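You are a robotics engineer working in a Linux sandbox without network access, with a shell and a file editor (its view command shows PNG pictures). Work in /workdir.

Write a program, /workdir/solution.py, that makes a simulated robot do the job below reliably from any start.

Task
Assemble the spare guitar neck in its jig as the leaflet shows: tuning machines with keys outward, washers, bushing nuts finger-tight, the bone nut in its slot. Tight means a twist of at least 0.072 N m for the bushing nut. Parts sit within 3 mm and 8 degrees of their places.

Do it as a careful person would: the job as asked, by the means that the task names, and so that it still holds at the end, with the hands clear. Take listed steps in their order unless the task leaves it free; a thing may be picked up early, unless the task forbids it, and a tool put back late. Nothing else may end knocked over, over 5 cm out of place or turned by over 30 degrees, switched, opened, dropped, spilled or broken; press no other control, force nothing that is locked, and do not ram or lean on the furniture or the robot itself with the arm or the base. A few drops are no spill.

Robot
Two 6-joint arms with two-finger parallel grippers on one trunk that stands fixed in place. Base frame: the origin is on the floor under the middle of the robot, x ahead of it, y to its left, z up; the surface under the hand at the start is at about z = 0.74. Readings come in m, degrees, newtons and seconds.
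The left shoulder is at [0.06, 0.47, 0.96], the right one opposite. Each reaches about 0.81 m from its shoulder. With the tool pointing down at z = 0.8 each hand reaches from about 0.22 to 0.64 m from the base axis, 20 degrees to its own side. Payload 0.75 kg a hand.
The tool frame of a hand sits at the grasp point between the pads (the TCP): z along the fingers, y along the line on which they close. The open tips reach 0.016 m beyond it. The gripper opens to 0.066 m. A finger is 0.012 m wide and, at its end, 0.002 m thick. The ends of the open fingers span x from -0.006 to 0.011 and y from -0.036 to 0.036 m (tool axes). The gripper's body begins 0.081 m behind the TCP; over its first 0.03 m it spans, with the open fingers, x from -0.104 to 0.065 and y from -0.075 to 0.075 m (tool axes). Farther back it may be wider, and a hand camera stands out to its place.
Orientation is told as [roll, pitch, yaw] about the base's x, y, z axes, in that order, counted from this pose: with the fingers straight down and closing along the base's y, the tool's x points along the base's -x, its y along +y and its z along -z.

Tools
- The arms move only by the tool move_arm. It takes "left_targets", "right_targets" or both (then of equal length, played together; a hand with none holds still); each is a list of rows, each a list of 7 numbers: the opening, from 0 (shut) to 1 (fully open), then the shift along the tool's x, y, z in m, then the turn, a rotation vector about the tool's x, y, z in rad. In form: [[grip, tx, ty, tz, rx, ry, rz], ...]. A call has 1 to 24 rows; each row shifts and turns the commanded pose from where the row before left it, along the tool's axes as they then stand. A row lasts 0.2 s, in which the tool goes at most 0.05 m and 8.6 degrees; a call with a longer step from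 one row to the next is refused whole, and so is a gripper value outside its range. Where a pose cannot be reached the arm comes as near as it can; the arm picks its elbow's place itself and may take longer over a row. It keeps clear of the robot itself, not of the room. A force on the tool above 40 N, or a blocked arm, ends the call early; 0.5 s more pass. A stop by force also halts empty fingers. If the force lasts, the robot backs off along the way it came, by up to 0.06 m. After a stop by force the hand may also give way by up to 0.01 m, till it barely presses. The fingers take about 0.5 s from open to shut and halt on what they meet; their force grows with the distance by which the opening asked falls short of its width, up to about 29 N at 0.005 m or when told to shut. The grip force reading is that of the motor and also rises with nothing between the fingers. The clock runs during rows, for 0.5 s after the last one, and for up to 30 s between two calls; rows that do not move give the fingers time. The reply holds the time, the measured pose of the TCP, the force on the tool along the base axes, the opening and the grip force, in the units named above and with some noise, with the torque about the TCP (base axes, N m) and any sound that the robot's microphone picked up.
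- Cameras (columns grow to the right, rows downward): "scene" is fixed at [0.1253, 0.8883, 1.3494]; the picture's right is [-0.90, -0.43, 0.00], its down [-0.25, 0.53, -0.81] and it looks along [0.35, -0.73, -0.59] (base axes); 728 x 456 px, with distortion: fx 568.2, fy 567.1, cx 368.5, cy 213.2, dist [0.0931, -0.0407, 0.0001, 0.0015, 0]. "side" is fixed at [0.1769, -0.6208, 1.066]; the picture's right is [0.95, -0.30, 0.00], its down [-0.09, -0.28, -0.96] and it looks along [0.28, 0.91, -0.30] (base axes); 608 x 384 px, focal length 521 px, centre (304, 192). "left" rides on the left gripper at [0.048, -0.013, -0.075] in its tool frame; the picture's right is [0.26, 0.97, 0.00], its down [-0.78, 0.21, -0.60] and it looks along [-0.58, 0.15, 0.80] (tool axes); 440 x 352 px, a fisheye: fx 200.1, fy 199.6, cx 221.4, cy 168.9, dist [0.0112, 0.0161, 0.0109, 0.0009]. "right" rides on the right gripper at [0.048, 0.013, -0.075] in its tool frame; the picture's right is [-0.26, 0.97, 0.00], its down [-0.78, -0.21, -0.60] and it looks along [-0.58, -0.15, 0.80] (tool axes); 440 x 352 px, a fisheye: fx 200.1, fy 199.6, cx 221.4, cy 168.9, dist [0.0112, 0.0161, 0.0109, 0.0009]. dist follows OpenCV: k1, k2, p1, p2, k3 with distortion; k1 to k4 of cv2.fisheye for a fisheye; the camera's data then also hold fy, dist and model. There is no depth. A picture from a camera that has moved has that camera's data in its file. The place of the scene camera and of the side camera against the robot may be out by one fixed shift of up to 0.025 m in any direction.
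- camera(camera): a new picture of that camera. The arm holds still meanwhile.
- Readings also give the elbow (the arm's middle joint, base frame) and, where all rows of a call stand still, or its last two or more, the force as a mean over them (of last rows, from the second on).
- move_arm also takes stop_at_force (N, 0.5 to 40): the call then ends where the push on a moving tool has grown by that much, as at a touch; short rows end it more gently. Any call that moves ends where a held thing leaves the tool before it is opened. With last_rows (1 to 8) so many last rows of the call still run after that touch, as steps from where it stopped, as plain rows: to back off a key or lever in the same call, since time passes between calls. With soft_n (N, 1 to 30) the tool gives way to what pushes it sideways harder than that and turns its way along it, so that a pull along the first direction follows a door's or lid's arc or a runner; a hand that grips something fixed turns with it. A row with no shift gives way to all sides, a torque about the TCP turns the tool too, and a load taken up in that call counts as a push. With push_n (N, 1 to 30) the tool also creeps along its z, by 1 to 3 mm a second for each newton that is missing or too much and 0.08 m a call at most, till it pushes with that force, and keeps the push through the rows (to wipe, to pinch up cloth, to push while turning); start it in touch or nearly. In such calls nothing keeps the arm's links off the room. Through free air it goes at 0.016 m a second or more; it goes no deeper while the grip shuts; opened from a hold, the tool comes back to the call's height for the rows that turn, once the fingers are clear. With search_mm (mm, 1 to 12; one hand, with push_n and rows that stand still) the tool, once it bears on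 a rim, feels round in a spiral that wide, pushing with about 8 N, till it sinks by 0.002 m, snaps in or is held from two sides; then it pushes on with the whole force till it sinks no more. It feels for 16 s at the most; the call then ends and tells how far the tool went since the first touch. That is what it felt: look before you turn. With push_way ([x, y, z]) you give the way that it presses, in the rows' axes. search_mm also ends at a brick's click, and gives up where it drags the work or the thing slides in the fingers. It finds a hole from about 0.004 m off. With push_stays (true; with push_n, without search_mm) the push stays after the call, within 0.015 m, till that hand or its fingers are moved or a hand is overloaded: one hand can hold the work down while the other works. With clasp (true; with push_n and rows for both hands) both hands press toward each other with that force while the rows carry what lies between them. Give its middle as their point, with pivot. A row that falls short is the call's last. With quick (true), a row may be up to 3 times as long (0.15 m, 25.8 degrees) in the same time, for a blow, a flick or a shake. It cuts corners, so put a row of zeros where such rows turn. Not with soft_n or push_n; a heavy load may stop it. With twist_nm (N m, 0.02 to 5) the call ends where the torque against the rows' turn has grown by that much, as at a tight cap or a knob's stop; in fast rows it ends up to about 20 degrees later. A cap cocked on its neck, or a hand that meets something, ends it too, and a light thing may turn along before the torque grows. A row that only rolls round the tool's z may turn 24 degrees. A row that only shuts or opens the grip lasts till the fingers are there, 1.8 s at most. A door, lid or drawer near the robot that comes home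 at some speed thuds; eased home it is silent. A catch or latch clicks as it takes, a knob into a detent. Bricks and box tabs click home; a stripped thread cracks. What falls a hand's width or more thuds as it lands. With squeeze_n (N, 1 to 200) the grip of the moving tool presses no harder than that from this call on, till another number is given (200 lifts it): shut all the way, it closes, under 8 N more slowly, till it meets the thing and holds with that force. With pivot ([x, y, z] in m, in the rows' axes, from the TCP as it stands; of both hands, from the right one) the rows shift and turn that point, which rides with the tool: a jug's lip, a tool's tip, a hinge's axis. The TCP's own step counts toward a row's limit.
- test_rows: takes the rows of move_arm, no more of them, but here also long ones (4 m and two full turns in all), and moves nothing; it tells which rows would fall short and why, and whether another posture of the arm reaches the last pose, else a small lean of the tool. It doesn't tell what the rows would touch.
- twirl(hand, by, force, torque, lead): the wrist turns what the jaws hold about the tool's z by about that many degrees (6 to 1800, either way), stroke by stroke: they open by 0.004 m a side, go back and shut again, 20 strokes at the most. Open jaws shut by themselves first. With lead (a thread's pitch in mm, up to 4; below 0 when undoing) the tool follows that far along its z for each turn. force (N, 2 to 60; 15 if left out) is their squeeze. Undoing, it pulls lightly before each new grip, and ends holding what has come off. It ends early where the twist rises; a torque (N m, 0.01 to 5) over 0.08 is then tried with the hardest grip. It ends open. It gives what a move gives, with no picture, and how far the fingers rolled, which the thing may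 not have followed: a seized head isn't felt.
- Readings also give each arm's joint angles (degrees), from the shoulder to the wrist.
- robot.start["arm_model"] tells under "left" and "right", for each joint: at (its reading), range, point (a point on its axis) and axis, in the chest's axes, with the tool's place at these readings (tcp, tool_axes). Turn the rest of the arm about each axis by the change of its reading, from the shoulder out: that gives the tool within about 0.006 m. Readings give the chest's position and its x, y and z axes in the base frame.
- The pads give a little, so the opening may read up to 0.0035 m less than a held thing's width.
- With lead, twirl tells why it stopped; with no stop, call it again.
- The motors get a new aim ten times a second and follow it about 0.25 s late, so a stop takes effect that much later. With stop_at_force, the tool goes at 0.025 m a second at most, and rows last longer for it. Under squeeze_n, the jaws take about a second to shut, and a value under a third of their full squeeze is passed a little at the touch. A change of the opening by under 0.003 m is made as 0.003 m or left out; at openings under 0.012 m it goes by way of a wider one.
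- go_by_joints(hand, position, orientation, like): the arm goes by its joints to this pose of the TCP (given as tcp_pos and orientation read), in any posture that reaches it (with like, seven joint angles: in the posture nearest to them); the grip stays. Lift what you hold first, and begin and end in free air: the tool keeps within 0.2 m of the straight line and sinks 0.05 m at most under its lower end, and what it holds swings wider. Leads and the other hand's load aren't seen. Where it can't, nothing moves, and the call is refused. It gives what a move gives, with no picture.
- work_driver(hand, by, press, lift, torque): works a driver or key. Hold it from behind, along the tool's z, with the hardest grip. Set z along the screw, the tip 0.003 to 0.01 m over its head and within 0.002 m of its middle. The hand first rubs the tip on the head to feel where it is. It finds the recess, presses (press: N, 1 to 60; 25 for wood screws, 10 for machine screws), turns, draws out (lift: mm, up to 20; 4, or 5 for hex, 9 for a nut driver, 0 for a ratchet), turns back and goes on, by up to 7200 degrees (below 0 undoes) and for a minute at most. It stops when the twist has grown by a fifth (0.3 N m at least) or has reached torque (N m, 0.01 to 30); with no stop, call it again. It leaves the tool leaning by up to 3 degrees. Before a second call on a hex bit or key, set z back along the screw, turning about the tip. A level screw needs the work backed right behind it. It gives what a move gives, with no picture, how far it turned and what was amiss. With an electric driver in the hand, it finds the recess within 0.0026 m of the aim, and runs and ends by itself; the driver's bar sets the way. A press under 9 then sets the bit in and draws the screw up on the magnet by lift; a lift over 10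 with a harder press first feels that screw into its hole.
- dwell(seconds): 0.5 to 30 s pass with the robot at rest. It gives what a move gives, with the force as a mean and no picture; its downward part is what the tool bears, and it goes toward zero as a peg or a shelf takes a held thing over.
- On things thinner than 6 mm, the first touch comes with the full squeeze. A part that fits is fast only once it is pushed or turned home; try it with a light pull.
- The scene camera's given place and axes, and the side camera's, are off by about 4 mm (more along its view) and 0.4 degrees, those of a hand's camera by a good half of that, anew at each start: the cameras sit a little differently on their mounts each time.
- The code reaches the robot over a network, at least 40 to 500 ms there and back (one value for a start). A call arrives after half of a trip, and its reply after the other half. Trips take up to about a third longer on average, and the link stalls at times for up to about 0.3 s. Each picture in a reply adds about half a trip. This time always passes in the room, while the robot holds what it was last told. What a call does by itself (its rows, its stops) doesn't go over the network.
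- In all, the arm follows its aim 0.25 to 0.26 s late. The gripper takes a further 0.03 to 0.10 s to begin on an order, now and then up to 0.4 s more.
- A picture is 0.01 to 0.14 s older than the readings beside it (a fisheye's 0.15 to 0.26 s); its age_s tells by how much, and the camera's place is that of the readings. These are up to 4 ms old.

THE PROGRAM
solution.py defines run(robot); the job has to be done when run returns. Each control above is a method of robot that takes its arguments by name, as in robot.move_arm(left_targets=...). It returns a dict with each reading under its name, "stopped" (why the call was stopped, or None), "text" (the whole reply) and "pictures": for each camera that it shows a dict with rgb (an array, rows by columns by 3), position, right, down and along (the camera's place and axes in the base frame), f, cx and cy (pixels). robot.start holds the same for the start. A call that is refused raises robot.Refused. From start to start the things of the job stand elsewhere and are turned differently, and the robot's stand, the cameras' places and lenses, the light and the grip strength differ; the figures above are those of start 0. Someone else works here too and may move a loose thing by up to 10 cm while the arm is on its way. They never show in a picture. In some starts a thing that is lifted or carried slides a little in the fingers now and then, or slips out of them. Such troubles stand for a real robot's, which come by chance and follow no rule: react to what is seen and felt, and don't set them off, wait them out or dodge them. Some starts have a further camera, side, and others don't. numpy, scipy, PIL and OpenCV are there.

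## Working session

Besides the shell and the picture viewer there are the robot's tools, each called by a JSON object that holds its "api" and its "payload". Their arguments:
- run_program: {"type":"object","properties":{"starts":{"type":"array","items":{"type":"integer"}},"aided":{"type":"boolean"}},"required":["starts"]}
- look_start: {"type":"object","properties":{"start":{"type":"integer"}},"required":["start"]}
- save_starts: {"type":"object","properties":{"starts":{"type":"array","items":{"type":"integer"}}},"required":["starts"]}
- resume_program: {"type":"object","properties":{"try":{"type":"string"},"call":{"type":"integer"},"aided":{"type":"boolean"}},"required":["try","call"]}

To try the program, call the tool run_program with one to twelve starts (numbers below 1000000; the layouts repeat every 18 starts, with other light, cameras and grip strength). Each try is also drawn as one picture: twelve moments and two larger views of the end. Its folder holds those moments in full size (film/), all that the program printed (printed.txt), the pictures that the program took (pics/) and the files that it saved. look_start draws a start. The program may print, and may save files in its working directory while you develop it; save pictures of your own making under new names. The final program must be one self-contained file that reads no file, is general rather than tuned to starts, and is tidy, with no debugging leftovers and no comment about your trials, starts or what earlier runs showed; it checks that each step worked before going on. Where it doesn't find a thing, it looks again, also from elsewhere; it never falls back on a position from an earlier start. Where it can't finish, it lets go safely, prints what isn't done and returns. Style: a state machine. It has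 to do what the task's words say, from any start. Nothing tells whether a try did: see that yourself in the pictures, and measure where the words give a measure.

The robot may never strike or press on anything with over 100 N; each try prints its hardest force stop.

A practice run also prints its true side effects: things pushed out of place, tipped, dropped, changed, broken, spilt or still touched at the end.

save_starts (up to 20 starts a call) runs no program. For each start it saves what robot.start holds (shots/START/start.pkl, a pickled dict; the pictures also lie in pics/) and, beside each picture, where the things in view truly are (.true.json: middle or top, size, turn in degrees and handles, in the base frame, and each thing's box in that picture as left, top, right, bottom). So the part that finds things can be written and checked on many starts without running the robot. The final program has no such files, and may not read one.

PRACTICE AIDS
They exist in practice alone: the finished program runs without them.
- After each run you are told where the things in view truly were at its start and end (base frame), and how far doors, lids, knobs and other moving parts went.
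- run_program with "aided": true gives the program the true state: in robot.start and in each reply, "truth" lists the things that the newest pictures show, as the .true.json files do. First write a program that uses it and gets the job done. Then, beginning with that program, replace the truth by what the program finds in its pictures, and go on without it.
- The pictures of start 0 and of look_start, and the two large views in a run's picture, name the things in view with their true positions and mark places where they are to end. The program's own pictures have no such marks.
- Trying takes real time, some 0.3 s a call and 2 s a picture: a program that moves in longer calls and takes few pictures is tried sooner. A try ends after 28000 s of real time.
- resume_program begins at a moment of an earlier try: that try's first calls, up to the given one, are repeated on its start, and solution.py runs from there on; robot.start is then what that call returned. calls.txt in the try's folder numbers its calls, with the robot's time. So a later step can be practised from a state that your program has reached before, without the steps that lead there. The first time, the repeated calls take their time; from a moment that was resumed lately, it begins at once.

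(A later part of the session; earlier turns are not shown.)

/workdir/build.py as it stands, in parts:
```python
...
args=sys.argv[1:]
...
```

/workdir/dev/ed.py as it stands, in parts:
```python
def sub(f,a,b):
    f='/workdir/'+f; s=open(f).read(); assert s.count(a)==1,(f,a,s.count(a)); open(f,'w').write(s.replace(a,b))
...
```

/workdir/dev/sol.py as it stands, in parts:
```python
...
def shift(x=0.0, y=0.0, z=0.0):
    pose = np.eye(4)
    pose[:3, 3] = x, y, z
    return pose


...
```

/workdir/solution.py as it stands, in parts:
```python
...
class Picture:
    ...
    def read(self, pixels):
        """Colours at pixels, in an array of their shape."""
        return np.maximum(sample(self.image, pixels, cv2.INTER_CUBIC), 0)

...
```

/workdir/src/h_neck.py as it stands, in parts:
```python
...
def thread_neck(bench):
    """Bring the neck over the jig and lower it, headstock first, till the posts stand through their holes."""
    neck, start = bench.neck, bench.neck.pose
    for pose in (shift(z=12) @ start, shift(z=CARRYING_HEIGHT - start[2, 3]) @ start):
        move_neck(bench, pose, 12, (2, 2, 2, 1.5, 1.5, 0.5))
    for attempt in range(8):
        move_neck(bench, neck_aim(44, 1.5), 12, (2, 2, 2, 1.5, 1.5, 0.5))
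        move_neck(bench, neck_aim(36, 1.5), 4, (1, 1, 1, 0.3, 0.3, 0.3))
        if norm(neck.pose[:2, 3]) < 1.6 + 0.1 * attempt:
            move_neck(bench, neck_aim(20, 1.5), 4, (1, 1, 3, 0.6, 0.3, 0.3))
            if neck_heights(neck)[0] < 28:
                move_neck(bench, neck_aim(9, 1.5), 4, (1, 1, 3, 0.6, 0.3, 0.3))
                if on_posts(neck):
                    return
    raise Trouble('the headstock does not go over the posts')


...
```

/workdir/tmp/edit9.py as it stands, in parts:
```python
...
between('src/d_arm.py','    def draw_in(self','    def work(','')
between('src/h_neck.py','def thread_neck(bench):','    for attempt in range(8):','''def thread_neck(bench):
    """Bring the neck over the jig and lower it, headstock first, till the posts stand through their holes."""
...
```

{"api": "run_program", "payload": {"starts": [371,372,376,374]}}

```text
start 371: the program ran to its end; ended at 392 s after 202 calls; force stops 0; side effects: none; picture: runs/065_start371/film.png
truly, at the start (base frame, m): guitar neck middle [0.633, 0.215, 0.775], turned -90.0 degrees; tuning machine middle [0.408, 0.401, 0.76], turned 125.0 degrees; washer middle [0.374, 0.122, 0.749], turned -97.0 degrees; tuning machine middle [0.406, 0.533, 0.76], turned -68.0 degrees; washer middle [0.403, 0.079, 0.757], turned -90.0 degrees; tuning machine middle [0.453, 0.106, 0.76], turned -131.0 degrees; washer middle [0.374, 0.045, 0.749], turned -98.0 degrees; tuning machine middle [0.448, 0.315, 0.76], turned -88.0 degrees; washer middle [0.403, 0.007, 0.757], turned -90.0 degrees; tuning machine middle [0.342, 0.329, 0.76], turned 19.0 degrees; washer middle [0.38, -0.025, 0.749], turned -95.0 degrees; tuning machine middle [0.35, 0.212, 0.76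], turned 92.0 degrees; washer middle [0.417, -0.065, 0.749], turned -86.0 degrees; bone nut middle [0.383, -0.103, 0.76], turned -90.0 degrees; bushing nut middle [0.59, 0.294, 0.746], turned -108.0 degrees; bushing nut middle [0.327, 0.172, 0.746], turned 99.0 degrees
truly, at the end (base frame, m): guitar neck middle [0.633, 0.216, 0.775], turned -90.0 degrees; tuning machine middle [0.408, 0.401, 0.76], turned 125.0 degrees; washer middle [0.374, 0.122, 0.749], turned -97.0 degrees; tuning machine middle [0.406, 0.533, 0.76], turned -68.0 degrees; washer middle [0.403, 0.079, 0.757], turned -90.0 degrees; tuning machine middle [0.453, 0.106, 0.76], turned -131.0 degrees; washer middle [0.374, 0.045, 0.749], turned -98.0 degrees; tuning machine middle [0.448, 0.315, 0.76], turned -88.0 degrees; washer middle [0.403, 0.007, 0.757], turned -90.0 degrees; tuning machine middle [0.342, 0.329, 0.76], turned 19.0 degrees; washer middle [0.38, -0.025, 0.749], turned -95.0 degrees; tuning machine middle [0.35, 0.212, 0.76], turned 92.0 degrees; washer middle [0.417, -0.065, 0.749], turned -86.0 degrees; bone nut middle [0.383, -0.103, 0.76], turned -90.0 degrees; bushing nut middle [0.59, 0.294, 0.746], turned -108.0 degrees; bushing nut middle [0.327, 0.172, 0.746], turned 99.0 degrees
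el 57 F 15 [116.  -0.  29.] [ -0.1 -11.1  -0.2] | el 58 F 21 [113.  -0.  30.] [ 0.3 -9.6  0.1] | el 58 F 14 [115.   2.  71.] [  0.3 -10.8   0.1] | el 85 F 16 [-1. -0. 73.] [ 1.3  0.3 -0.2]
el 57 F 17 [116.  -1.  27.] [  0.2 -10.8  -0.2] | el 58 F 13 [112.  -1.  34.] [-0.1 -9.6  0. ] | el 58 F 11 [116.   0.  74.] [  0.2 -11.3   0.1] | el 85 F 16 [-0. -1. 75.] [1.4 0.4 0.1]
el 57 F 16 [116.  -0.  28.] [  0.2 -10.8  -0.2] | el 58 F 21 [114.  -1.  38.] [-0.3 -9.9 -0. ] | el 58 F 14 [115.  -0.  76.] [  0.1 -11.1   0.1] | el 85 F 16 [ 1. -0. 74.] [ 1.3 -0.1  0.1]

start 372: the program ran to its end; ended at 444 s after 248 calls; force stops 0; side effects: none; picture: runs/065_start372/film.png
truly, at the start (base frame, m): guitar neck middle [0.633, 0.215, 0.775], turned -90.0 degrees; tuning machine middle [0.349, 0.547, 0.76], turned -159.0 degrees; washer middle [0.406, 0.128, 0.749], turned -99.0 degrees; tuning machine middle [0.378, 0.429, 0.76], turned 170.0 degrees; washer middle [0.384, 0.093, 0.749], turned -99.0 degrees; tuning machine middle [0.427, 0.509, 0.76], turned -51.0 degrees; washer middle [0.378, 0.042, 0.749], turned -64.0 degrees; tuning machine middle [0.418, 0.276, 0.76], turned -39.0 degrees; washer middle [0.391, 0.008, 0.753], turned -97.0 degrees; tuning machine middle [0.339, 0.342, 0.76], turned -32.0 degrees; washer middle [0.403, -0.029, 0.757], turned -90.0 degrees; tuning machine middle [0.462, 0.11, 0.76], turned -180.0 degrees; washer middle [0.377, -0.068, 0.749], turned -59.0 degrees; bone nut middle [0.383, -0.103, 0.76], turned -90.0 degrees; bushing nut middle [0.589, 0.363, 0.746], turned 70.0 degrees; bushing nut middle [0.421, 0.192, 0.746], turned 21.0 degrees
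truly, at the end (base frame, m): guitar neck middle [0.636, 0.214, 0.775], turned -90.0 degrees; tuning machine middle [0.349, 0.547, 0.76], turned -159.0 degrees; washer middle [0.406, 0.128, 0.749], turned -99.0 degrees; tuning machine middle [0.378, 0.429, 0.76], turned 170.0 degrees; washer middle [0.384, 0.093, 0.749], turned -99.0 degrees; tuning machine middle [0.427, 0.509, 0.76], turned -51.0 degrees; washer middle [0.378, 0.042, 0.749], turned -64.0 degrees; tuning machine middle [0.418, 0.276, 0.76], turned -39.0 degrees; washer middle [0.391, 0.008, 0.753], turned -97.0 degrees; tuning machine middle [0.339, 0.342, 0.76], turned -32.0 degrees; washer middle [0.403, -0.029, 0.757], turned -90.0 degrees; tuning machine middle [0.462, 0.11, 0.76], turned -180.0 degrees; washer middle [0.377, -0.068, 0.749], turned -59.0 degrees; bone nut middle [0.383, -0.103, 0.76], turned -90.0 degrees; bushing nut middle [0.589, 0.363, 0.746], turned 70.0 degrees; bushing nut middle [0.421, 0.192, 0.746], turned 21.0 degrees
el 58 F 16 [116.  -0.  27.] [ 0.2 -9.3 -0.1] | el 58 F 20 [109.   0.  30.] [ 0.2 -7.  -0.4] | el 58 F 12 [113.  -0.  72.] [ 0.1 -9.7 -0.1] | el 87 F 16 [-0.  2. 72.] [1.7 0.8 0. ]
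el 57 F 17 [116.  -0.  27.] [-0.1 -8.8 -0.3] | el 58 F 21 [115.  -0.  34.] [-0.2 -8.4 -0.5] | el 58 F 14 [115.  -0.  76.] [ 0.  -9.1 -0.4] | el 89 F 15 [ 1.  1. 74.] [ 1.5 -0.3  0.1]
el 58 F 17 [117.   1.  26.] [ 0.1 -8.8  0. ] | el 59 F 12 [114.   2.  31.] [ 0.2 -6.9  0.4] | el 58 F 13 [117.   0.  78.] [-0.2 -9.1  0.2] | el 87 F 16 [ 1.  1. 74.] [ 1.6 -0.3  0.1]
el 57 F 19 [114.   0.  25.] [ 0.2 -8.6 -0.4] | el 58 F 16 [111.  -1.  36.] [-0.3 -7.2 -0.4] | el 58 F 14 [115.   1.  79.] [-0.  -9.8 -0.2] | el 86 F 14 [ 2.  1. 74.] [1.7 0.6 0.2]

start 376: the program ran to its end; ended at 453 s after 254 calls; force stops 0; side effects: none; picture: runs/065_start376/film.png
truly, at the start (base frame, m): guitar neck middle [0.583, 0.115, 0.775], turned -90.0 degrees; tuning machine middle [0.326, 0.403, 0.76], turned -12.0 degrees; washer middle [0.335, 0.013, 0.749], turned -100.0 degrees; tuning machine middle [0.337, 0.337, 0.76], turned -141.0 degrees; washer middle [0.333, -0.022, 0.749], turned -91.0 degrees; tuning machine middle [0.341, 0.28, 0.76], turned -81.0 degrees; washer middle [0.321, -0.079, 0.749], turned -101.0 degrees; tuning machine middle [0.321, 0.218, 0.76], turned -111.0 degrees; washer middle [0.353, -0.093, 0.757], turned -90.0 degrees; tuning machine middle [0.4, 0.366, 0.76], turned 122.0 degrees; washer middle [0.364, -0.13, 0.753], turned -96.0 degrees; tuning machine middle [0.372, 0.14, 0.76], turned -118.0 degrees; washer middle [0.323, -0.169, 0.749], turned -96.0 degrees; bone nut middle [0.333, -0.203, 0.76], turned -90.0 degrees; bushing nut middle [0.347, 0.048, 0.754], turned -90.0 degrees; bushing nut middle [0.412, -0.075, 0.746], turned -26.0 degrees
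truly, at the end (base frame, m): guitar neck middle [0.581, 0.116, 0.775], turned -90.0 degrees; tuning machine middle [0.326, 0.403, 0.76], turned -12.0 degrees; washer middle [0.335, 0.013, 0.749], turned -100.0 degrees; tuning machine middle [0.337, 0.337, 0.76], turned -141.0 degrees; washer middle [0.333, -0.022, 0.749], turned -91.0 degrees; tuning machine middle [0.341, 0.28, 0.76], turned -81.0 degrees; washer middle [0.321, -0.079, 0.749], turned -101.0 degrees; tuning machine middle [0.321, 0.218, 0.76], turned -111.0 degrees; washer middle [0.353, -0.093, 0.757], turned -90.0 degrees; tuning machine middle [0.4, 0.366, 0.76], turned 122.0 degrees; washer middle [0.364, -0.13, 0.753], turned -96.0 degrees; tuning machine middle [0.372, 0.14, 0.76], turned -118.0 degrees; washer middle [0.323, -0.169, 0.749], turned -96.0 degrees; bone nut middle [0.333, -0.203, 0.76], turned -90.0 degrees; bushing nut middle [0.347, 0.048, 0.754], turned -90.0 degrees; bushing nut middle [0.412, -0.075, 0.746], turned -26.0 degrees
el 58 F 17 [116.   0.  24.] [-0.  -3.1 -0.1] | el 58 F 21 [112.   3.  26.] [ 1.  -2.2 -0.4] | el 57 F 12 [113.  -2.  74.] [-0.7 -2.1 -0.1] | el 90 F 15 [-2.  1. 69.] [1.8 1.3 0.1]
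el 57 F 17 [117.   2.  22.] [ 0.3 -3.2 -0.5] | el 57 F 11 [117.   1.  35.] [-0.4 -2.9 -0.6] | el 56 F 18 [120.   2.  80.] [-0.  -3.8 -0.5] | el 90 F 16 [ 2.  0. 72.] [1.5 0.7 0.5]
el 57 F 19 [111.   2.  21.] [ 0.1 -1.3 -0.4] | el 58 F 16 [110.   6.  29.] [ 1.1 -1.1 -0.3] | el 56 F 11 [111.  -0.  77.] [-0.7 -1.4 -0.2] | el 89 F 16 [-1.  2. 73.] [1.7 1.  0.1]
el 57 F 19 [115.   1.  22.] [ 0.  -2.  -0.2] | el 58 F 21 [115.   3.  31.] [ 0.6 -1.7  0. ] | el 57 F 12 [112.   2.  76.] [-0.3 -2.4 -0.3] | el 89 F 15 [-2.  0. 73.] [ 1.9  1.  -0.1]

start 374: the program ran to its end; ended at 471 s after 248 calls; force stops 0; side effects: none; picture: runs/065_start374/film.png
truly, at the start (base frame, m): guitar neck middle [0.633, 0.215, 0.775], turned -90.0 degrees; tuning machine middle [0.433, 0.46, 0.76], turned 154.0 degrees; washer middle [0.391, 0.126, 0.749], turned -86.0 degrees; tuning machine middle [0.361, 0.498, 0.76], turned 17.0 degrees; washer middle [0.378, 0.09, 0.749], turned -105.0 degrees; tuning machine middle [0.352, 0.355, 0.76], turned -81.0 degrees; washer middle [0.389, 0.047, 0.749], turned -93.0 degrees; tuning machine middle [0.427, 0.321, 0.76], turned 121.0 degrees; washer middle [0.414, 0.006, 0.753], turned -88.0 degrees; tuning machine middle [0.391, 0.257, 0.76], turned -97.0 degrees; washer middle [0.38, -0.026, 0.749], turned -100.0 degrees; tuning machine middle [0.434, 0.168, 0.76], turned 97.0 degrees; washer middle [0.38, -0.065, 0.749], turned -87.0 degrees; bone nut middle [0.383, -0.103, 0.76], turned -90.0 degrees; bushing nut middle [0.587, 0.323, 0.746], turned -137.0 degrees; bushing nut middle [0.404, 0.219, 0.746], turned -59.0 degrees
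truly, at the end (base frame, m): guitar neck middle [0.63, 0.216, 0.775], turned -90.0 degrees; tuning machine middle [0.433, 0.46, 0.76], turned 154.0 degrees; washer middle [0.391, 0.126, 0.749], turned -86.0 degrees; tuning machine middle [0.361, 0.498, 0.76], turned 17.0 degrees; washer middle [0.378, 0.09, 0.749], turned -105.0 degrees; tuning machine middle [0.352, 0.355, 0.76], turned -81.0 degrees; washer middle [0.389, 0.047, 0.749], turned -93.0 degrees; tuning machine middle [0.427, 0.321, 0.76], turned 121.0 degrees; washer middle [0.414, 0.006, 0.753], turned -88.0 degrees; tuning machine middle [0.391, 0.257, 0.76], turned -97.0 degrees; washer middle [0.38, -0.026, 0.749], turned -100.0 degrees; tuning machine middle [0.434, 0.168, 0.76], turned 97.0 degrees; washer middle [0.38, -0.065, 0.749], turned -87.0 degrees; bone nut middle [0.383, -0.103, 0.76], turned -90.0 degrees; bushing nut middle [0.587, 0.323, 0.746], turned -137.0 degrees; bushing nut middle [0.404, 0.219, 0.746], turned -59.0 degrees
el 57 F 16 [115.  -0.  29.] [ -0.4 -10.   -0.1] | el 58 F 16 [110.   3.  28.] [ 0.3 -8.4 -0.2] | el 58 F 12 [114.   3.  73.] [  0.2 -10.7  -0.2] | el 86 F 15 [-1. -3. 73.] [1.6 1.  0.2]
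el 58 F 17 [116.   3.  28.] [-0.2 -9.8 -0. ] | el 58 F 11 [114.   4.  34.] [ 0.  -8.8  0. ] | el 57 F 11 [114.   4.  74.] [ 0.2 -9.7 -0.3] | el 85 F 15 [ 1.  0. 72.] [1.8 0.4 0.1]
el 57 F 18 [118.   0.  28.] [ -0.1 -10.5  -0. ] | el 58 F 22 [117.   1.  36.] [-0.2 -9.9  0.2] | el 58 F 12 [120.   2.  76.] [ -0.1 -11.    0.4] | el 86 F 13 [-3.  1. 74.] [ 1.6  0.6 -0.2]
el 57 F 18 [115.   1.  27.] [-0.  -9.1  0.1] | el 58 F 22 [113.   2.  35.] [-0.2 -8.8  0.1] | el 57 F 11 [116.   3.  76.] [ 0.2 -9.7  0.2] | el 85 F 16 [ 0.  1. 73.] [ 1.5  0.4 -0.1]
```

```bash
cd /workdir && dev/py - <<'E'
from ed import *
sub('src/h_neck.py','shift(z=12) @ start','shift(z=20) @ start')
E
cat src/g_skills.py src/j_bone.py
```

```text
# ---------------------------------------------------------------- handling parts

FLAT_VIEW = 34


def sight(pictures, part, spread):
    """Correct a part's pose from pictures of it; tells whether they show it there."""
    pose, part.score = fit_outline(pictures, part.outline, part.pose, spread, part.level_axes())
    debug('sight', part.NAME, (step_between(part.pose, pose) * [1, 1, 1, 57, 57, 57]).round(1), round(part.score, 2))
    if part.score > 0.7 * part.SURE:
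        part.pose = pose
    return part.score > 0.7 * part.SURE


def inspect(bench, arm, part):
    """Look at a part from close by, as it may have been moved or misjudged. Tells whether it lies about as expected."""
    pictures, expected = [bench.look(arm)], part.pose
    seen = sight(pictures, part, 2 * part.doubt())
    if not seen or isinstance(part, Nut):
        places = table_grid((-6, 6.1, -6, 6.1), 1.0).reshape(-1, 3) + part.centre
        places[:, 2] = surface(places, bench.supports())
        rivals = [rival for rival in recognise(bench, pictures, type(part), places, True) if rival.score > 0.9 * part.SURE]
        debug('rivals', [(round(100 * rival.score), round(tilt_of(rival.pose))) for rival in rivals])
        best = max(rivals, key=lambda rival: rival.score, default=None)
        if best is not None and best.score > part.score + (0.1 if astray(part.pose) else 0.2):
            part.pose = best.pose
        elif not seen:
            bench.lose(part, True)
            raise Trouble(f'a {part.NAME} is not where it was')
    step = step_between(expected, part.pose)
    return norm(step[:3]) < 4 and np.degrees(norm(step[3:])) < 14


def centred(held):
    """A part's pose in the hand once the pads have drawn it to their middle and squared its faces along y."""
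    facing = np.sign(held[1, 1]) * (abs(held[1, 1]) > 0.93)
    return nudge(held, np.r_[0, -held[1, 3], 0, np.cross(facing * held[:3, 1], Y)])


def in_hand(bench, arm):
    """Look how a part lies in the hand, where it may have slid or swivelled between the pads; tells whether it's seen.

    One picture can't tell a slide along the line of sight, so none is sought.
    """
    picture, part, held = bench.look(arm), arm.load, arm.held
    if not arm.holds():
        raise Trouble(f'the fingers have lost a {part.NAME}')
    pinch = carry(held, carry(inverse(held), TIP - 2 * Z) * Z)
    ray = pinch - bench.calibration.mount(arm.side)[:3, 3]
    axes = inverse(held) @ shift(*pinch) @ turn(Y, np.degrees(np.arctan2(ray[0], ray[2])))
    pose, score = fit_outline([picture], part.CLOSE_UP, arm.load_pose, (1, 0.15, 0, 0, 0, 0), axes)
    swivelled, its_score = fit_outline([picture], part.CLOSE_UP, arm.load_pose, (1.5, 0.15, 0, 0, part.SWIVEL, 0), axes, count=800)
    angle = np.degrees(norm(step_between(pose, swivelled)[3:]))
    if angle > 4 and its_score > score + (0.08 if isinstance(part, Machine) else 0.12) + angle / 170:
        pose, score = swivelled, its_score
    debug('in hand', (step_between(np.eye(4), inverse(arm.load_pose) @ pose) * [1, 1, 1, 57, 57, 57]).round(1), round(score * 100), round(its_score * 100))
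    if score > 0.2:
        part.pose, arm.held = pose, inverse(arm.pose) @ pose
    return score > 0.2


def check_hand(bench, arm):
    if not in_hand(bench, arm):
        raise Trouble(f'a {arm.load.NAME} does not lie well in the hand')


def pick(bench, arm, part, grasp):
    """Take a part and lift it. Tells whether it did; it doesn't if the part proves to lie otherwise."""
    if not astray(part.pose):
        part.pose = bench.best_turn(arm, part, grasp, part.pose)[1]
    planned, centre = part.pose @ grasp, part.centre

    def tool():
        """The tool at the part as it is now seen, but not turned along with it if that leaves it no room or reach."""
        grasps = grasp, inverse(part.pose) @ shift(*part.centre - centre) @ planned
        return part.pose @ max(grasps, key=lambda way: min(bench.merit(arm, part, way, [part.pose], DARING), 2.5))

    opening = bench.widest(arm, part, planned)
    bench.take(arm).travel(shift(z=40) @ planned, opening)
    if not inspect(bench, arm, part):
        return False
    arm.slide(arm.standoff(tool()))
    picture = bench.look(arm)
    if lean_of(planned) < FLAT_VIEW:
        sight([picture], part, part.doubt())
    aim = tool()
    bench.failures.append(aim)
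    miss = arm.land(aim, part.AIM, press=part.PRESS)
    debug('landed', miss)
    if norm(miss[:2]) > 3 or miss[2] > 2.5:
        bench.lose(part)
        raise Trouble(f'the fingers do not get down round a {part.NAME}')
    if part.PRESS:
        arm.stay()
    arm.set_opening(0)
    debug('picked', (inverse(arm.pose) @ part.pose)[:3, 3] - inverse(grasp)[:3, 3], arm.opening)
    if isinstance(part, Nut) and arm.reads((Nut.STEM_GRIP[0], Nut.GRIP[1])) and not arm.reads(part.grip(grasp)):
        part.pose = part.pose @ shift(z=Nut.HEIGHT) @ turn(Y, 180)
        arm.set_opening(opening)
        return False
    if not arm.reads(part.grip(grasp)):
        arm.set_opening(opening)
        bench.lose(part, True)
        raise Trouble(f'the fingers have missed a {part.NAME}')
    arm.seize(part, centred(inverse(arm.pose) @ part.pose))
    arm.slide(shift(z=15) @ arm.pose)
    in_hand(bench, arm)
    bench.failures.pop()
    return True


def convey(bench, arm, goal, pace=16.0):
    """Carry a part gently to a pose. So that a fall does little harm, it goes as straight over the table as the arm
    allows and no higher than what stands in the way asks.
    """
    relief, sweep = bench.relief(arm.load), arm.sweep(arm.pose, goal, pace)
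    tips = np.array([carry(pose, TIP) for pose in sweep])
    for share in (1, 0.75, 0.5, 0):
        poses = [shift(*share * way) @ pose for pose, way in zip(sweep, np.linspace(tips[0], tips[-1], len(tips)) - tips)]
        if all(arm.reaches(arm.within_reach(arm.aloft(pose))) for pose in poses[1:-1]):
            break
    bulks = [arm.bulk(pose) for pose in poses]
    heights = np.array([pose[2, 3] + (relief(bulk) - bulk[:, 2]).max() for pose, bulk in zip(poses, bulks)]) + 9 + arm.load.DROOP
    heights[[0, -1]] = np.maximum(heights[[0, -1]], [arm.pose[2, 3], goal[2, 3]])
    apart = np.abs(np.subtract.outer(range(len(poses)), range(len(poses))))
    arm.pass_through(poses, (heights - 0.6 * pace * np.maximum(apart - 1, 0)).max(1), goal, None, pace)


def release(bench, arm):
    """Let go without a jerk and draw the hand up."""
    part, arm.load = arm.load, None
    arm.set_opening(bench.widest(arm, part, arm.pose))
    arm.slide(shift(z=30) @ arm.pose)


def put_down(bench, arm, pose, look=True):
    """Set the part that an arm holds down on the bare table."""
    part = arm.load
    convey(bench, arm, arm.standoff(pose @ inverse(arm.held)))
    planned = pose @ inverse(arm.held)
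    if look:
        in_hand(bench, arm)
    tool = max((pose @ inverse(arm.held), planned), key=arm.reaches)
    lowest = np.r_[carry(tool @ arm.held, part.corners), carry(tool, TIP_CORNERS)][:, 2].min()
    arm.land(shift(z=-lowest) @ tool, 2.0, press=2.0, tries=1 + look)
    debug('put down', arm.load_pose[:3, 3], round(tilt_of(arm.load_pose)))
    part.pose = part.settled(arm.load_pose)
    release(bench, arm)


def set_aside(bench, arm):
    """Empty a hand after a trouble: put down the part that it holds, or take note that it's gone.

    A machine that has slid through the fingers mostly hangs by its post, turned any way.
    """
    part, known = arm.load, arm.holds()
    if part.post is not None:
        return release(bench, arm)
    if not known and isinstance(part, Machine) and arm.reads(Machine.POST_GRIP):
        arm.seize(part, arm.held @ shift(z=carry(inverse(arm.held), TIP)[2] - 29))
        part.corners = np.r_[part.corners, np.c_[circle(30), np.zeros(12)]]
    part.pose, grasp = arm.load_pose, inverse(arm.held)
    leans = sorted(range(-32, 45, 4), key=lambda lean: abs(lean - lean_of(part.settled(part.pose) @ grasp))) * arm.holds()
    pose = next((pose for lean in leans for pose in bench.resting_poses(arm, part, grasp, lean)), None)
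    if pose is None:
        release(bench, arm)
    else:
        put_down(bench, arm, pose, known)
    if pose is None or not known:
        bench.lose(part)


def drag(bench, washer, arm, tool, way):
    """Drag a washer along with the shut fingers' corner in its hole, and look where it has got to."""
    hook = inverse(washer.pose) @ tool
    bench.take(arm).travel(shift(z=40) @ tool, washer.OPENING)
    if inspect(bench, arm, washer):
        arm.set_opening(0)
        arm.land(washer.pose @ hook, washer.AIM, press=washer.PRESS)
        washer.pose = shift(*way) @ washer.pose
        bench.lose(washer)
        aim = shift(*3 * way / norm(way) - 3 * Z) @ washer.pose @ hook
        arm.work([aim])
        arm.work([shift(*(carry(aim, TIP) - carry(arm.pose, TIP))[:2]) @ aim])
        debug('dragged', carry(arm.pose, TIP) - carry(washer.pose @ hook, TIP))
        arm.stay()
        arm.slide(shift(z=30) @ arm.pose)
        search_near(bench, bench.lost.pop())


def rearrange(bench, parts):
    """Move the first of these parts that can be moved to where it lies better; tells whether there was one."""
    for part in parts:
        move = bench.rearrangement(part) if part.moves < 6 else None
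        if move is not None:
            arm, grasp, pose = move
            debug('fetch', 'aside', part.NAME, part.pose[:3, 3], round(tilt_of(part.pose)), arm.side, round(lean_of(part.pose @ grasp)), pose[:2, 3].round(), round(lean_of(pose @ grasp)))
            part.moves += 1
            if pick(bench, arm, part, grasp):
                put_down(bench, arm, pose)
            return True
        stranded = isinstance(part, Washer) and tilt_of(part.pose) < 10 and not bench.takings(part)
        move = bench.dragging(part) if stranded else None
        if move is not None:
            debug('fetch', 'drag', part.pose[:3, 3], move[0].side, round(lean_of(move[1])), move[2])
            drag(bench, part, *move)
            return True
    return False


def fetch(bench, kind, posts, rate):
    """Get a part of this kind into a hand that can take it to one of the posts; returns the arm and the post."""
    for _ in range(12):
        parts = bench.loose(kind)
        if not parts:
            raise Missing(f'no loose {kind.NAME} is in sight')
        ready = [part for part in parts if not astray(part.pose)]
        plan = ready and bench.choose(ready, posts, rate)
        if plan:
            part, post, arm, grasp, stopover = plan
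            debug('fetch', kind.NAME, part.pose[:3, 3], round(tilt_of(part.pose)), post, arm.side, round(lean_of(part.pose @ grasp)), None if stopover is None else stopover[:2, 3].round())
            if pick(bench, arm, part, grasp):
                if stopover is None:
                    return arm, post
                put_down(bench, arm, stopover)
        elif not rearrange(bench, parts + bench.neighbours(parts)):
            break
    for part in bench.loose(kind):
        bench.lose(part, True)
    raise Trouble(f'no {kind.NAME} can be brought to its place')


# ---------------------------------------------------------------- tuning machines

FRESH_SLACK, POST_SLACK = 2.8, 4.6


def cornered(arm, seat, tilt, inset, height):
    """A machine tipped onto the corner away from its key and toward the arm, so far in from the pocket's corner."""
    side = np.sign((arm.calibration.shoulder(arm.side) - seat[:3, 3]) @ seat[:3, 1])
    corner = np.array([-9.6, 9.6 * side, 0])
    return (seat @ shift(*corner) @ shift(inset, -side * inset, height) @ turn(Y, -tilt) @ turn(X, -side * tilt)
            @ shift(*-corner))


def seat_machine(bench, arm, seat):
    """Dip one corner into the pocket, slide it against both walls and stand the machine up there."""
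    def tool(*stage):
        return cornered(arm, seat, *stage) @ inverse(arm.held)

    convey(bench, arm, shift(z=16) @ seat @ inverse(arm.held))
    for attempt, inset in enumerate((3, 5, 4, 6)):
        check_hand(bench, arm)
        if bench.room(arm, tool(0, 0, 0), round(arm.opening), [arm.load]) < -2:
            raise Trouble('a tuning machine has swivelled in the hand')
        arm.approach(tool(7, inset, 0))
        arm.glide(tool(7, inset, 0), free=False)
        arm.work([tool(7, -3.5, -1), tool(4, -3.5, -2), tool(0, -3.5, -5), tool(0, 0, -6)], pace=3)
        off = inverse(seat) @ arm.load_pose
        debug('seat', off[:3, 3], round(tilt_of(off), 1), round(heading(off), 1))
        if norm(off[:2, 3]) < 2.2 + 0.5 * attempt and off[2, 3] < 2.1:
            arm.stay()
            arm.load.pose = seat
            return release(bench, arm)
        arm.work([shift(z=8) @ arm.pose])
        arm.slide(shift(z=16) @ seat @ inverse(arm.held))
    raise Trouble('a tuning machine does not go into its pocket')


def stands_in_pocket(pictures, machine, slack):
    """Look whether a machine stands flat in its pocket, with the top of its post within some slack of its place.

    If it doesn't, it keeps the pose in which it is seen.
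    """
    seat = machine.pose = pocket_pose(machine.post)
    seen = sight(pictures, machine, (0.8, 0.8, 0.8, 3, 3, 2))
    off = inverse(seat) @ machine.pose
    debug('machine', machine.post, off[:3, 3], round(tilt_of(off), 1), round(heading(off), 1), carry(off, (0, 0, 35))[:2])
    machine.done = seen and off[2, 3] < 1.6 and norm(carry(off, (0, 0, 35))[:2]) < slack
    machine.pose = seat if machine.done else machine.pose
    return machine.done


def check_machines(bench, newest=None):
    """Look from several sides whether the machines in the jig stand flat; any other counts as loose again."""
    pictures = look_over(bench, [np.array([x, y, 20.0]) for x in (-25, 25) for y in (-25, 25)], distance=170)
    amiss = [machine for machine in bench.known(Machine)
             if machine.post and not stands_in_pocket(pictures, machine, FRESH_SLACK if machine is newest else POST_SLACK)]
    for machine in amiss:
        machine.post = None
        if machine.score < 0.7 * machine.SURE:
            bench.lose(machine)
    if amiss:
        raise Trouble('a tuning machine does not stand flat in its pocket')


def fit_machine(bench, post):
    """Put a machine into a pocket, or take out the last one that was to follow it if the hand has no room there."""
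    seat, model = pocket_pose(post), Machine(np.eye(4))

    def rate(_, arm, grasp):
        return bench.merit(arm, model, grasp, [seat, cornered(arm, seat, 7, 2.5, 2)])

    later = [machine for other in POSTS[POSTS.index(post):] for machine in bench.known(Machine) if machine.post == other]
    if later and not bench.ways(model, functools.partial(rate, post)):
        later[-1].post, later[-1].done = None, False
        if rearrange(bench, later[-1:]):
            return
    arm, _ = fetch(bench, Machine, [post], rate)
    machine = arm.load
    seat_machine(bench, arm, seat)
    machine.post = post
    if not stands_in_pocket([bench.look(arm)], machine, FRESH_SLACK):
        check_machines(bench, machine)


# ---------------------------------------------------------------- the bone nut

LIP = LIP_TOP - SLOT_FLOOR


def slot_pose(bench):
    return bench.neck.pose @ shift(0, np.mean(SLOT), SLOT_FLOOR)


def seat_bone(bench, arm):
    """Set the bone nut on the slot's lip, slide it against the fretboard's end and work it down there."""
    def tool(x, y, z, yaw=0.0):
        return slot_pose(bench) @ upright(x, y, z, yaw) @ inverse(arm.held)

    def offset():
        return (inverse(slot_pose(bench)) @ arm.load_pose)[:3, 3]

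    convey(bench, arm, arm.standoff(tool(0, -3.5, LIP)))
    for attempt, back in enumerate((-3.5, -3.5, -5, -2.5, -6)):
        check_hand(bench, arm)
        arm.land(tool(0, back, LIP), 1.0, press=1.5)
        debug('bone landed', offset())
        arm.work([tool(0, 4 + attempt, LIP - 2)], pace=1.5)
        debug('bone pushed', offset())
        wiggle = [tool(-1.5, 3, -3, yaw * (1 + attempt / 2)) for yaw in (0, 1.2, -1.2, 0.8, -0.8, 0)]
        arm.work(wiggle + [tool(-1.5, 0, -5)], pace=3)
        debug('bone down', offset())
        if offset()[2] < LIP - 1.7 and abs(offset()[1]) < 2.5 + attempt / 4:
            break
        arm.slide(arm.standoff(tool(0, back, LIP)))
    else:
        raise Trouble('the bone nut does not go into its slot')
    aim = np.array([-1.5, offset()[1], -1.0])
    for _ in range(8):
        if abs(offset()[0]) < 0.8:
            break
        aim[0] -= 0.7 * np.clip(offset()[0], -1.5, 1.5)
        arm.work([tool(*aim)], pace=1.0)
        debug('bone centred', offset())
    arm.stay()
    arm.load.pose = slot_pose(bench) @ shift(offset()[0])
    release(bench, arm)


def fit_bone(bench):
    model = Bone(np.eye(4))
    arm, _ = fetch(bench, Bone, [None], lambda _, arm, grasp: bench.merit(
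        arm, model, grasp, [slot_pose(bench) @ shift(0, y, z) for y, z in ((-5, LIP), (5, 0))]))
    bone = arm.load
    seat_bone(bench, arm)
    pictures = [bench.look(arm)] + look_over(bench, [slot_pose(bench)[:3, 3]], 50, 130)
    if not (sight(pictures, bone, (1, 1, 1, 3, 1, 1)) and shaded_right(pictures, bone)):
        bench.lose(bone)
        raise Trouble('the bone nut has missed its slot')
    off = inverse(slot_pose(bench)) @ bone.pose
    debug('bone', off[:3, 3], tilt_of(off), heading(off))
    if norm(off[:3, 3]) > 2.2 or tilt_of(off) > 7:
        raise Trouble('the bone nut is not down in its slot')
    bone.done = True
```

```bash
cd /workdir && cat src/k_survey.py src/l_finder.py
```

```text
# ---------------------------------------------------------------- getting to know the bench

ALL_ROUND = np.arange(-180, 180, 4)


def lattice(xs, ys):
    """Points on the table in rows that go back and forth."""
    return [np.array([x, y, 0.0]) for index, y in enumerate(ys) for x in xs[::1 if index % 2 else -1]]


def locate_jig(bench, count):
    """Make the jig, as all cameras together see it, the origin of the world; each time with the hands elsewhere."""
    views = bench.robot.start['pictures']
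    for arm in bench.arms:
        arm.anchor(arm.command)
        if count:
            aside = -SIDES[arm.side] * (240 + 100 * np.sin(2.4 * count))
            arm.travel(bench.calibration.base @ shift(320, aside, 1050) @ pointing(0, 15))
    if count:
        views = {name: bench.robot.camera(camera=name)['pictures'][name] for name in views}
    pictures = [Picture(view) for view in views.values()]
    for picture in pictures:
        picture.pose = shift(z=-TABLE_HEIGHT) @ picture.pose
    score, pose = search_body(pictures, bench.jig, 0.0, (100, 900, -500, 700), ALL_ROUND)
    debug('jig', round(100 * score), pose[:2, 3], heading(pose))
    if score < 0.42:
        raise Trouble('the jig is not in sight')
    bench.calibration.set_origin(shift(z=TABLE_HEIGHT) @ pose)
    bench.located = [bench.jig]


def orient(bench, arm):
    """Find the jig's plate in an arm's camera, and so where that arm stands; then look at it from other sides."""
    calibration, points = bench.calibration, np.array([(x, y, 15.0) for x in (-40, 40) for y in (-60, 150)])
    before = copy.deepcopy((calibration.errors, calibration.covariance))
    for distance, yaw in ((270, 0), (320, arm.bearing((0, 0))), (230, -arm.bearing((0, 0)) / 3)):
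        calibration.errors, calibration.covariance = copy.deepcopy(before)
        if bench.take(arm).watch((-10, 20, 0), distance, yaw, 20.0):
            narrow = arm.picture()
            arm.set_opening(FULL_OPENING)
            picture = arm.picture()
            score, pose = search_body([picture], bench.jig, 0.0, (-200, 200, -250, 750), np.arange(-12, 13, 4))
            calibration.absorb_points(picture, points, picture.project(carry(pose, points)), 4.0)
            fitting, due = calibration.absorb_edges(picture, [bench.jig]).get(bench.jig, (0, 1))
            debug('orient', arm.side, round(100 * score), pose[:2, 3], heading(pose), fitting, due)
            if fitting > max(40, 0.55 * due):
                break
    else:
        raise Trouble(f'the {arm.side} hand does not find the jig')
    pictures = [narrow, picture]
    for yaw in (1, 1.9):
        if arm.watch((-20, -10 * SIDES[arm.side], 0), 190, yaw * arm.bearing((0, 0))):
            pictures.append(bench.look(arm))
    if not calibration.absorb_fingers(arm.side, pictures):
        raise Trouble(f'the {arm.side} camera does not show its fingers')
    bench.oriented.append(arm)
    debug('fingers', calibration.errors[arm.side][18:21])


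def look_over(bench, points, yaw=0.0, distance=200.0):
    """Pictures of these points, each from the arm that is nearer."""
    pictures = []
    for arm in sorted(bench.arms, key=lambda arm: norm(arm.pose[:2, 3])):
        for point in points:
            if bench.nearer_arm(point) is arm and arm.vantage(point, distance, yaw) is not None:
                bench.take(arm).watch(point, distance, yaw)
                pictures.append(bench.look(arm))
    return pictures


def locate_body(bench, pictures, body, levels, yaws, spread):
    """Find a body that lies at one of these levels."""
    score, pose = max((search_body(pictures, body, level, TABLE, yaws, bench.located * (len(levels) == 1))
                       for level in levels), key=lambda entry: entry[0])
    debug('body', round(100 * score), pose[:3, 3], heading(pose))
    if score < 0.45:
        raise Trouble(f'the {"neck" if body is bench.neck else "parts board"} is not in sight')
    body.pose = pose
    bench.calibration.loosen(body, spread)
    bench.located.append(body)


def locate_bodies(bench, pictures):
    """Find the neck, at first on its rest, and the parts board; they then sharpen the pictures' poses."""
    flat = (4, 4, 0.01, 0.01, 0.01, 0.7)
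    if bench.neck not in bench.located and bench.rest in bench.located:
        locate_body(bench, pictures, bench.neck, range(0, 61, 15), ALL_ROUND, (4, 4, 8, 2, 4, 1))
    if bench.neck not in bench.located:
        locate_body(bench, pictures, bench.neck, [REST_TOP], ALL_ROUND, flat)
    if bench.board not in bench.located:
        locate_body(bench, pictures, bench.board, [0.0], ALL_ROUND / 2, flat)
    for picture in pictures:
        if bench.rest not in bench.located:
            bench.rest.pose = shift(z=-REST_TOP) @ bench.neck.pose
        bench.calibration.absorb_edges(picture, bench.bodies)
    bench.located = list(bench.bodies)
    debug('bodies', bench.neck.pose[:3, 3], heading(bench.neck.pose), bench.board.pose[:3, 3], heading(bench.board.pose))


def locate_table(bench, pictures):
    """Outline the part of the table that the pictures show."""
    grid = table_grid(TABLE, 2.0)
    pale = cv2.morphologyEx(np.uint8(likeness_map(pictures, grid, 'table') > 0.85), cv2.MORPH_OPEN, np.ones((9, 9)))
    if pale.sum() < 5000:
        raise Trouble('the table is not in sight')
    bench.table = Prism(cv2.convexHull(grid[pale > 0][:, :2].astype(np.float32))[:, 0], -1, 0)
    debug('table', bench.table.outline.min(0), bench.table.outline.max(0))


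def survey(bench, count):
    """Look over the whole table, each time from other places, for whatever is not yet located."""
    swerve = np.array([np.sin(2.4 * count), np.sin(1.7 * count), 0])
    columns = (-160, -55, 55, 160)[:3 + min(count, 1)]
    points = [point + (25, 55, 0) * swerve for point in lattice(columns, range(-200, 561, 126))]
    pictures = look_over(bench, points, 35 * swerve[0])
    if bench.table is None:
        locate_table(bench, pictures)
    if len(bench.located) < len(bench.bodies):
        locate_bodies(bench, pictures)
    find_parts(bench, pictures, KINDS if count > 2 else bench.mislaid)


def search_near(bench, part):
    """Look for a lost part where it was last, then round about. A washer may have come down round a post."""
    centre, pictures, before = part.centre * [1, 1, 0], [], bench.missing(type(part))
    posts = [post for post in bench.open_posts(Washer) * (bench.neck_seated and isinstance(part, Washer))
             if norm(bench.on_headstock(post)[:2, 3] - centre[:2]) < 20]
    for radius, count, reach in ((25, 2, 70), (95, 6, 160)):
        if 0 < before == bench.missing(type(part)):
            pictures += look_over(bench, centre + np.c_[circle(radius, count), np.zeros(count)])
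            if pictures and any(check_washer(bench, pictures, part, post) for post in posts):
                bench.parts.append(part)
            else:
                find_parts(bench, pictures, [type(part)], np.add.outer(centre[:2], (-reach, reach)).ravel(), 2)


# ---------------------------------------------------------------- finding the small parts

WORK_AREA = (-300, 230, -270, 660)


def views_of(bench, pictures, point, count=3):
    """The pictures that show a place best, with nothing in the way."""
    around = point + np.c_[circle(7, 4), np.zeros(4)]
    views = []
    for picture in pictures:
        quality, rays = picture.view_of(around).min(), around - picture.eye
        if quality > 0.02 and (trace(bench.located, picture.eye, rays / norm(rays)[:, None])[2] > norm(rays) - 6).all():
            views.append((quality, picture))
    views.sort(key=lambda view: -view[0])
    return [picture for quality, picture in views[:count] if quality > 0.15 * views[0][0]]


def cluttered_tiles(bench, pictures, area):
    """Groups of places at which the pictures agree that something small lies on the table or on the kit."""
    grid = table_grid(area, 1.5)
    grid[..., 2] = surface(grid, bench.supports())
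    sums, weights = 0.0, 1e-6
    for picture in pictures:
        weight = cv2.erode(picture.view_of(grid + 8 * Z), np.ones((7, 7)))
        clutter = cv2.remap(picture.clutter(), picture.project(grid + 8 * Z).astype(np.float32), None, cv2.INTER_LINEAR)
        sums, weights = sums + weight * np.log(clutter + 0.01), weights + weight
    cluttered = (weights > 0.03) & (np.exp(sums / weights) > 0.037) & (grid[..., 2] < 50)
    cluttered[cluttered] = bench.inside_table(grid[cluttered]) > 6
    for part in bench.parts:
        local = carry(inverse(part.pose), grid[cluttered] + 4 * Z)
        cluttered[cluttered] = np.min([prism.distance(local) for prism in part.solids], 0) > 4
    for row, column in itertools.product(*(range(0, size, 10) for size in cluttered.shape)):
        tile = np.s_[row:row + 10, column:column + 10]
        if cluttered[tile].sum() > 5:
            yield grid[tile][cluttered[tile]]


def shaded_right(views, part):
    swatch = part.swatch()
    shades = np.concatenate([view.balance(view.read(view.project(swatch)))[view.shows(view.project(swatch))]
                             for view in views if len(swatch)] + [np.zeros((0, 3))])
    return len(shades) == 0 or part.SHADES[0] < (shades - COLOURS['table']).mean() < part.SHADES[1]


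def recognise(bench, views, kind, places, fallen):
    """For each posture of a kind, the part that suits the views best at or near one of these places.

    A part that stands on its head looks much like an upright one and is rarer, so it scores less.
    """
    places = places[np.argsort(norm(places - places.mean(0)))]
    on_board = bool(surface(places[0], [bench.board]))
    for posture, yaws in kind.POSTURES + kind.ON_BOARD * on_board + kind.FALLEN * fallen:
        part, best = kind(posture), -1.0
        for yaw in yaws:
            poses = np.tile(turn(Z, yaw) @ posture, (len(places), 1, 1))
            poses[:, :3, 3] += places
            scores = outline_scores(views[:2] if len(yaws) > 20 else views, part.outline, poses)
            if scores.max() > best:
                part.pose, best = poses[scores.argmax()], scores.max()
        if best > 0.55 * kind.SURE:
            spread = (0.8, 0.8, 0, 0, 0, (len(yaws) > 1) * yaws.step / 2)
            part.pose, part.score = fit_outline(views, part.outline, part.pose, spread, part.level_axes(), 5, 60)
            part.score -= 0.11 * (tilt_of(posture) > 160)
            if shaded_right(views, part):
                yield part


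def is_new(bench, part):
    """Whether a part has its place to itself."""
    taken = [other.centre for other in bench.parts] + [carry(body.pose, (*screw, 0)) for body in bench.bodies for screw in body.screws]
    return (norm((np.array(taken) - part.centre)[:, :2]).min() > 8
            and clearance(carry(part.pose, part.OUTLINE.points), 0, bench.parts + bench.bodies) > -0.8)


def find_parts(bench, pictures, fallen, area=WORK_AREA, credit=np.inf):
    """Add the missing parts that the pictures show to the bench; the large ones first, then the plainest.

    The kinds named as fallen are also sought on their sides.
    """
    kinds, found = [kind for kind in KINDS if bench.missing(kind)], []
    for places in cluttered_tiles(bench, pictures, area):
        views = views_of(bench, pictures, places.mean(0) + 8 * Z)
        if views:
            found += [part for kind in kinds for part in recognise(bench, views, kind, places, kind in fallen)]
    for part in sorted(found, key=lambda part: (not isinstance(part, Machine), 0.3 * bench.mistrust(part) - part.score)):
        if part.score > part.SURE and bench.missing(type(part)) and bench.mistrust(part) < credit and is_new(bench, part):
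            bench.parts.append(part)
            debug('found', part.NAME, part.pose[:3, 3], round(tilt_of(part.pose)), round(100 * part.score))
```

```bash
cd /workdir && cat build.py; python3 build.py final && wc solution.py && awk 'length>125 {print FILENAME": "FNR": "length}' solution.py | wc -l; awk 'length>130 {print FNR": "length": "$0}' solution.py; python3 - <<'E'
import ast,re,collections
s=open('/workdir/solution.py').read(); t=ast.parse(s)
names=collections.Counter(re.findall(r'[A-Za-z_][A-Za-z_0-9]*',s))
defs=set()
for n in ast.walk(t):
    if isinstance(n,(ast.FunctionDef,ast.ClassDef)): defs.add(n.name)
    elif isinstance(n,ast.Name) and isinstance(n.ctx,ast.Store): defs.add(n.id)
    elif isinstance(n,ast.Attribute) and isinstance(n.ctx,ast.Store): defs.add(n.attr)
    elif isinstance(n,ast.arg): defs.add(n.arg)
    elif isinstance(n,ast.alias): defs.add(n.asname or n.name)
print('once:',sorted(d for d in defs if names[d]==1))
for f in ast.walk(t):
    if isinstance(f,ast.FunctionDef):
        st={n.id for n in ast.walk(f) if isinstance(n,ast.Name) and isinstance(n.ctx,ast.Store)}|{a.arg for a in f.args.args}
        ld={n.id for n in ast.walk(f) if isinstance(n,ast.Name) and isinstance(n.ctx,ast.Load)}
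        u=st-ld-{'_','self'}
        if u: print(f.name,u)
loads={n.attr for n in ast.walk(t) if isinstance(n,ast.Attribute) and isinstance(n.ctx,ast.Load)}
print('attr never read',{n.attr for n in ast.walk(t) if isinstance(n,ast.Attribute) and isinstance(n.ctx,ast.Store)}-loads)
E
head -40 solution.py; grep -n "#" solution.py | head -40
```

```text
import sys,glob
parts=[open(f).read() for f in sorted(glob.glob('/workdir/src/*.py'))]
out='/workdir/solution.py'
args=sys.argv[1:]
open('/workdir/dev/sol.py','w').write(''.join(parts)+'\n\ndef debug(*a): pass\ndef milestone(*a): pass\n')
if args!=['lib']:
    if args and args!=['final']: parts+=['\n\n'+open('/workdir/exp/hooks.py').read()]+['\n\n'+open(a).read() for a in args if a!='dev']
    if args==['final']: parts=[''.join(l for l in p.splitlines(True) if not l.strip().startswith(('debug(','milestone('))) for p in parts]
    open(out,'w').write(''.join(parts)); compile(''.join(parts),out,'exec')
  2851  16865 140002 solution.py
9
1873: 131:     swivelled, its_score = fit_outline([picture], part.CLOSE_UP, arm.load_pose, (1.5, 0.15, 0, 0, part.SWIVEL, 0), axes, count=800)
2707: 135:     taken = [other.centre for other in bench.parts] + [carry(body.pose, (*screw, 0)) for body in bench.bodies for screw in body.screws]
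once: ['on_level']
nut_height {'score'}
orient {'score'}
turns {'pose'}
grip {'grasp'}
grasps {'pose'}
grasps {'pose'}
grasps {'pose'}
attr never read set()
"""Assemble the spare guitar neck in its jig.

Lengths are in millimetres and poses are 4 x 4 matrices. The world frame is the jig's: its origin lies on the
table under the middle of the pocket plate, y points to the heel's cradle and z up.
"""
import copy
import functools
import itertools

import cv2
import numpy as np
from scipy.optimize import linear_sum_assignment
from scipy.spatial.transform import Rotation

X, Y, Z = np.eye(3)


class Trouble(Exception):
    """A step did not work out; it may be tried again."""


class Stopped(Trouble):
    """The robot ended a move early."""


class Missing(Trouble):
    """No part of the kind that comes next is known."""


# ---------------------------------------------------------------- poses

def shift(x=0.0, y=0.0, z=0.0):
    pose = np.eye(4)
    pose[:3, 3] = x, y, z
    return pose


def turn(axis, degrees):
    pose = np.eye(4)
    pose[:3, :3] = cv2.Rodrigues(np.radians(degrees) * np.asarray(axis, float))[0]
30:# ---------------------------------------------------------------- poses
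93:# ---------------------------------------------------------------- pictures
227:# ---------------------------------------------------------------- the kit's shapes
519:# ---------------------------------------------------------------- the arms' and hands' build
625:# ---------------------------------------------------------------- where the hands truly are
811:# ---------------------------------------------------------------- moving an arm
1138:# ---------------------------------------------------------------- the small parts and how they are seen
1475:# ---------------------------------------------------------------- the bench: what stands where, and what can be done
1824:# ---------------------------------------------------------------- handling parts
2046:# ---------------------------------------------------------------- tuning machines
2128:# ---------------------------------------------------------------- the neck
2287:# ---------------------------------------------------------------- washers and bushing nuts
2452:# ---------------------------------------------------------------- the bone nut
2508:# ---------------------------------------------------------------- getting to know the bench
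2638:# ---------------------------------------------------------------- finding the small parts
2727:# ---------------------------------------------------------------- the state machine
```

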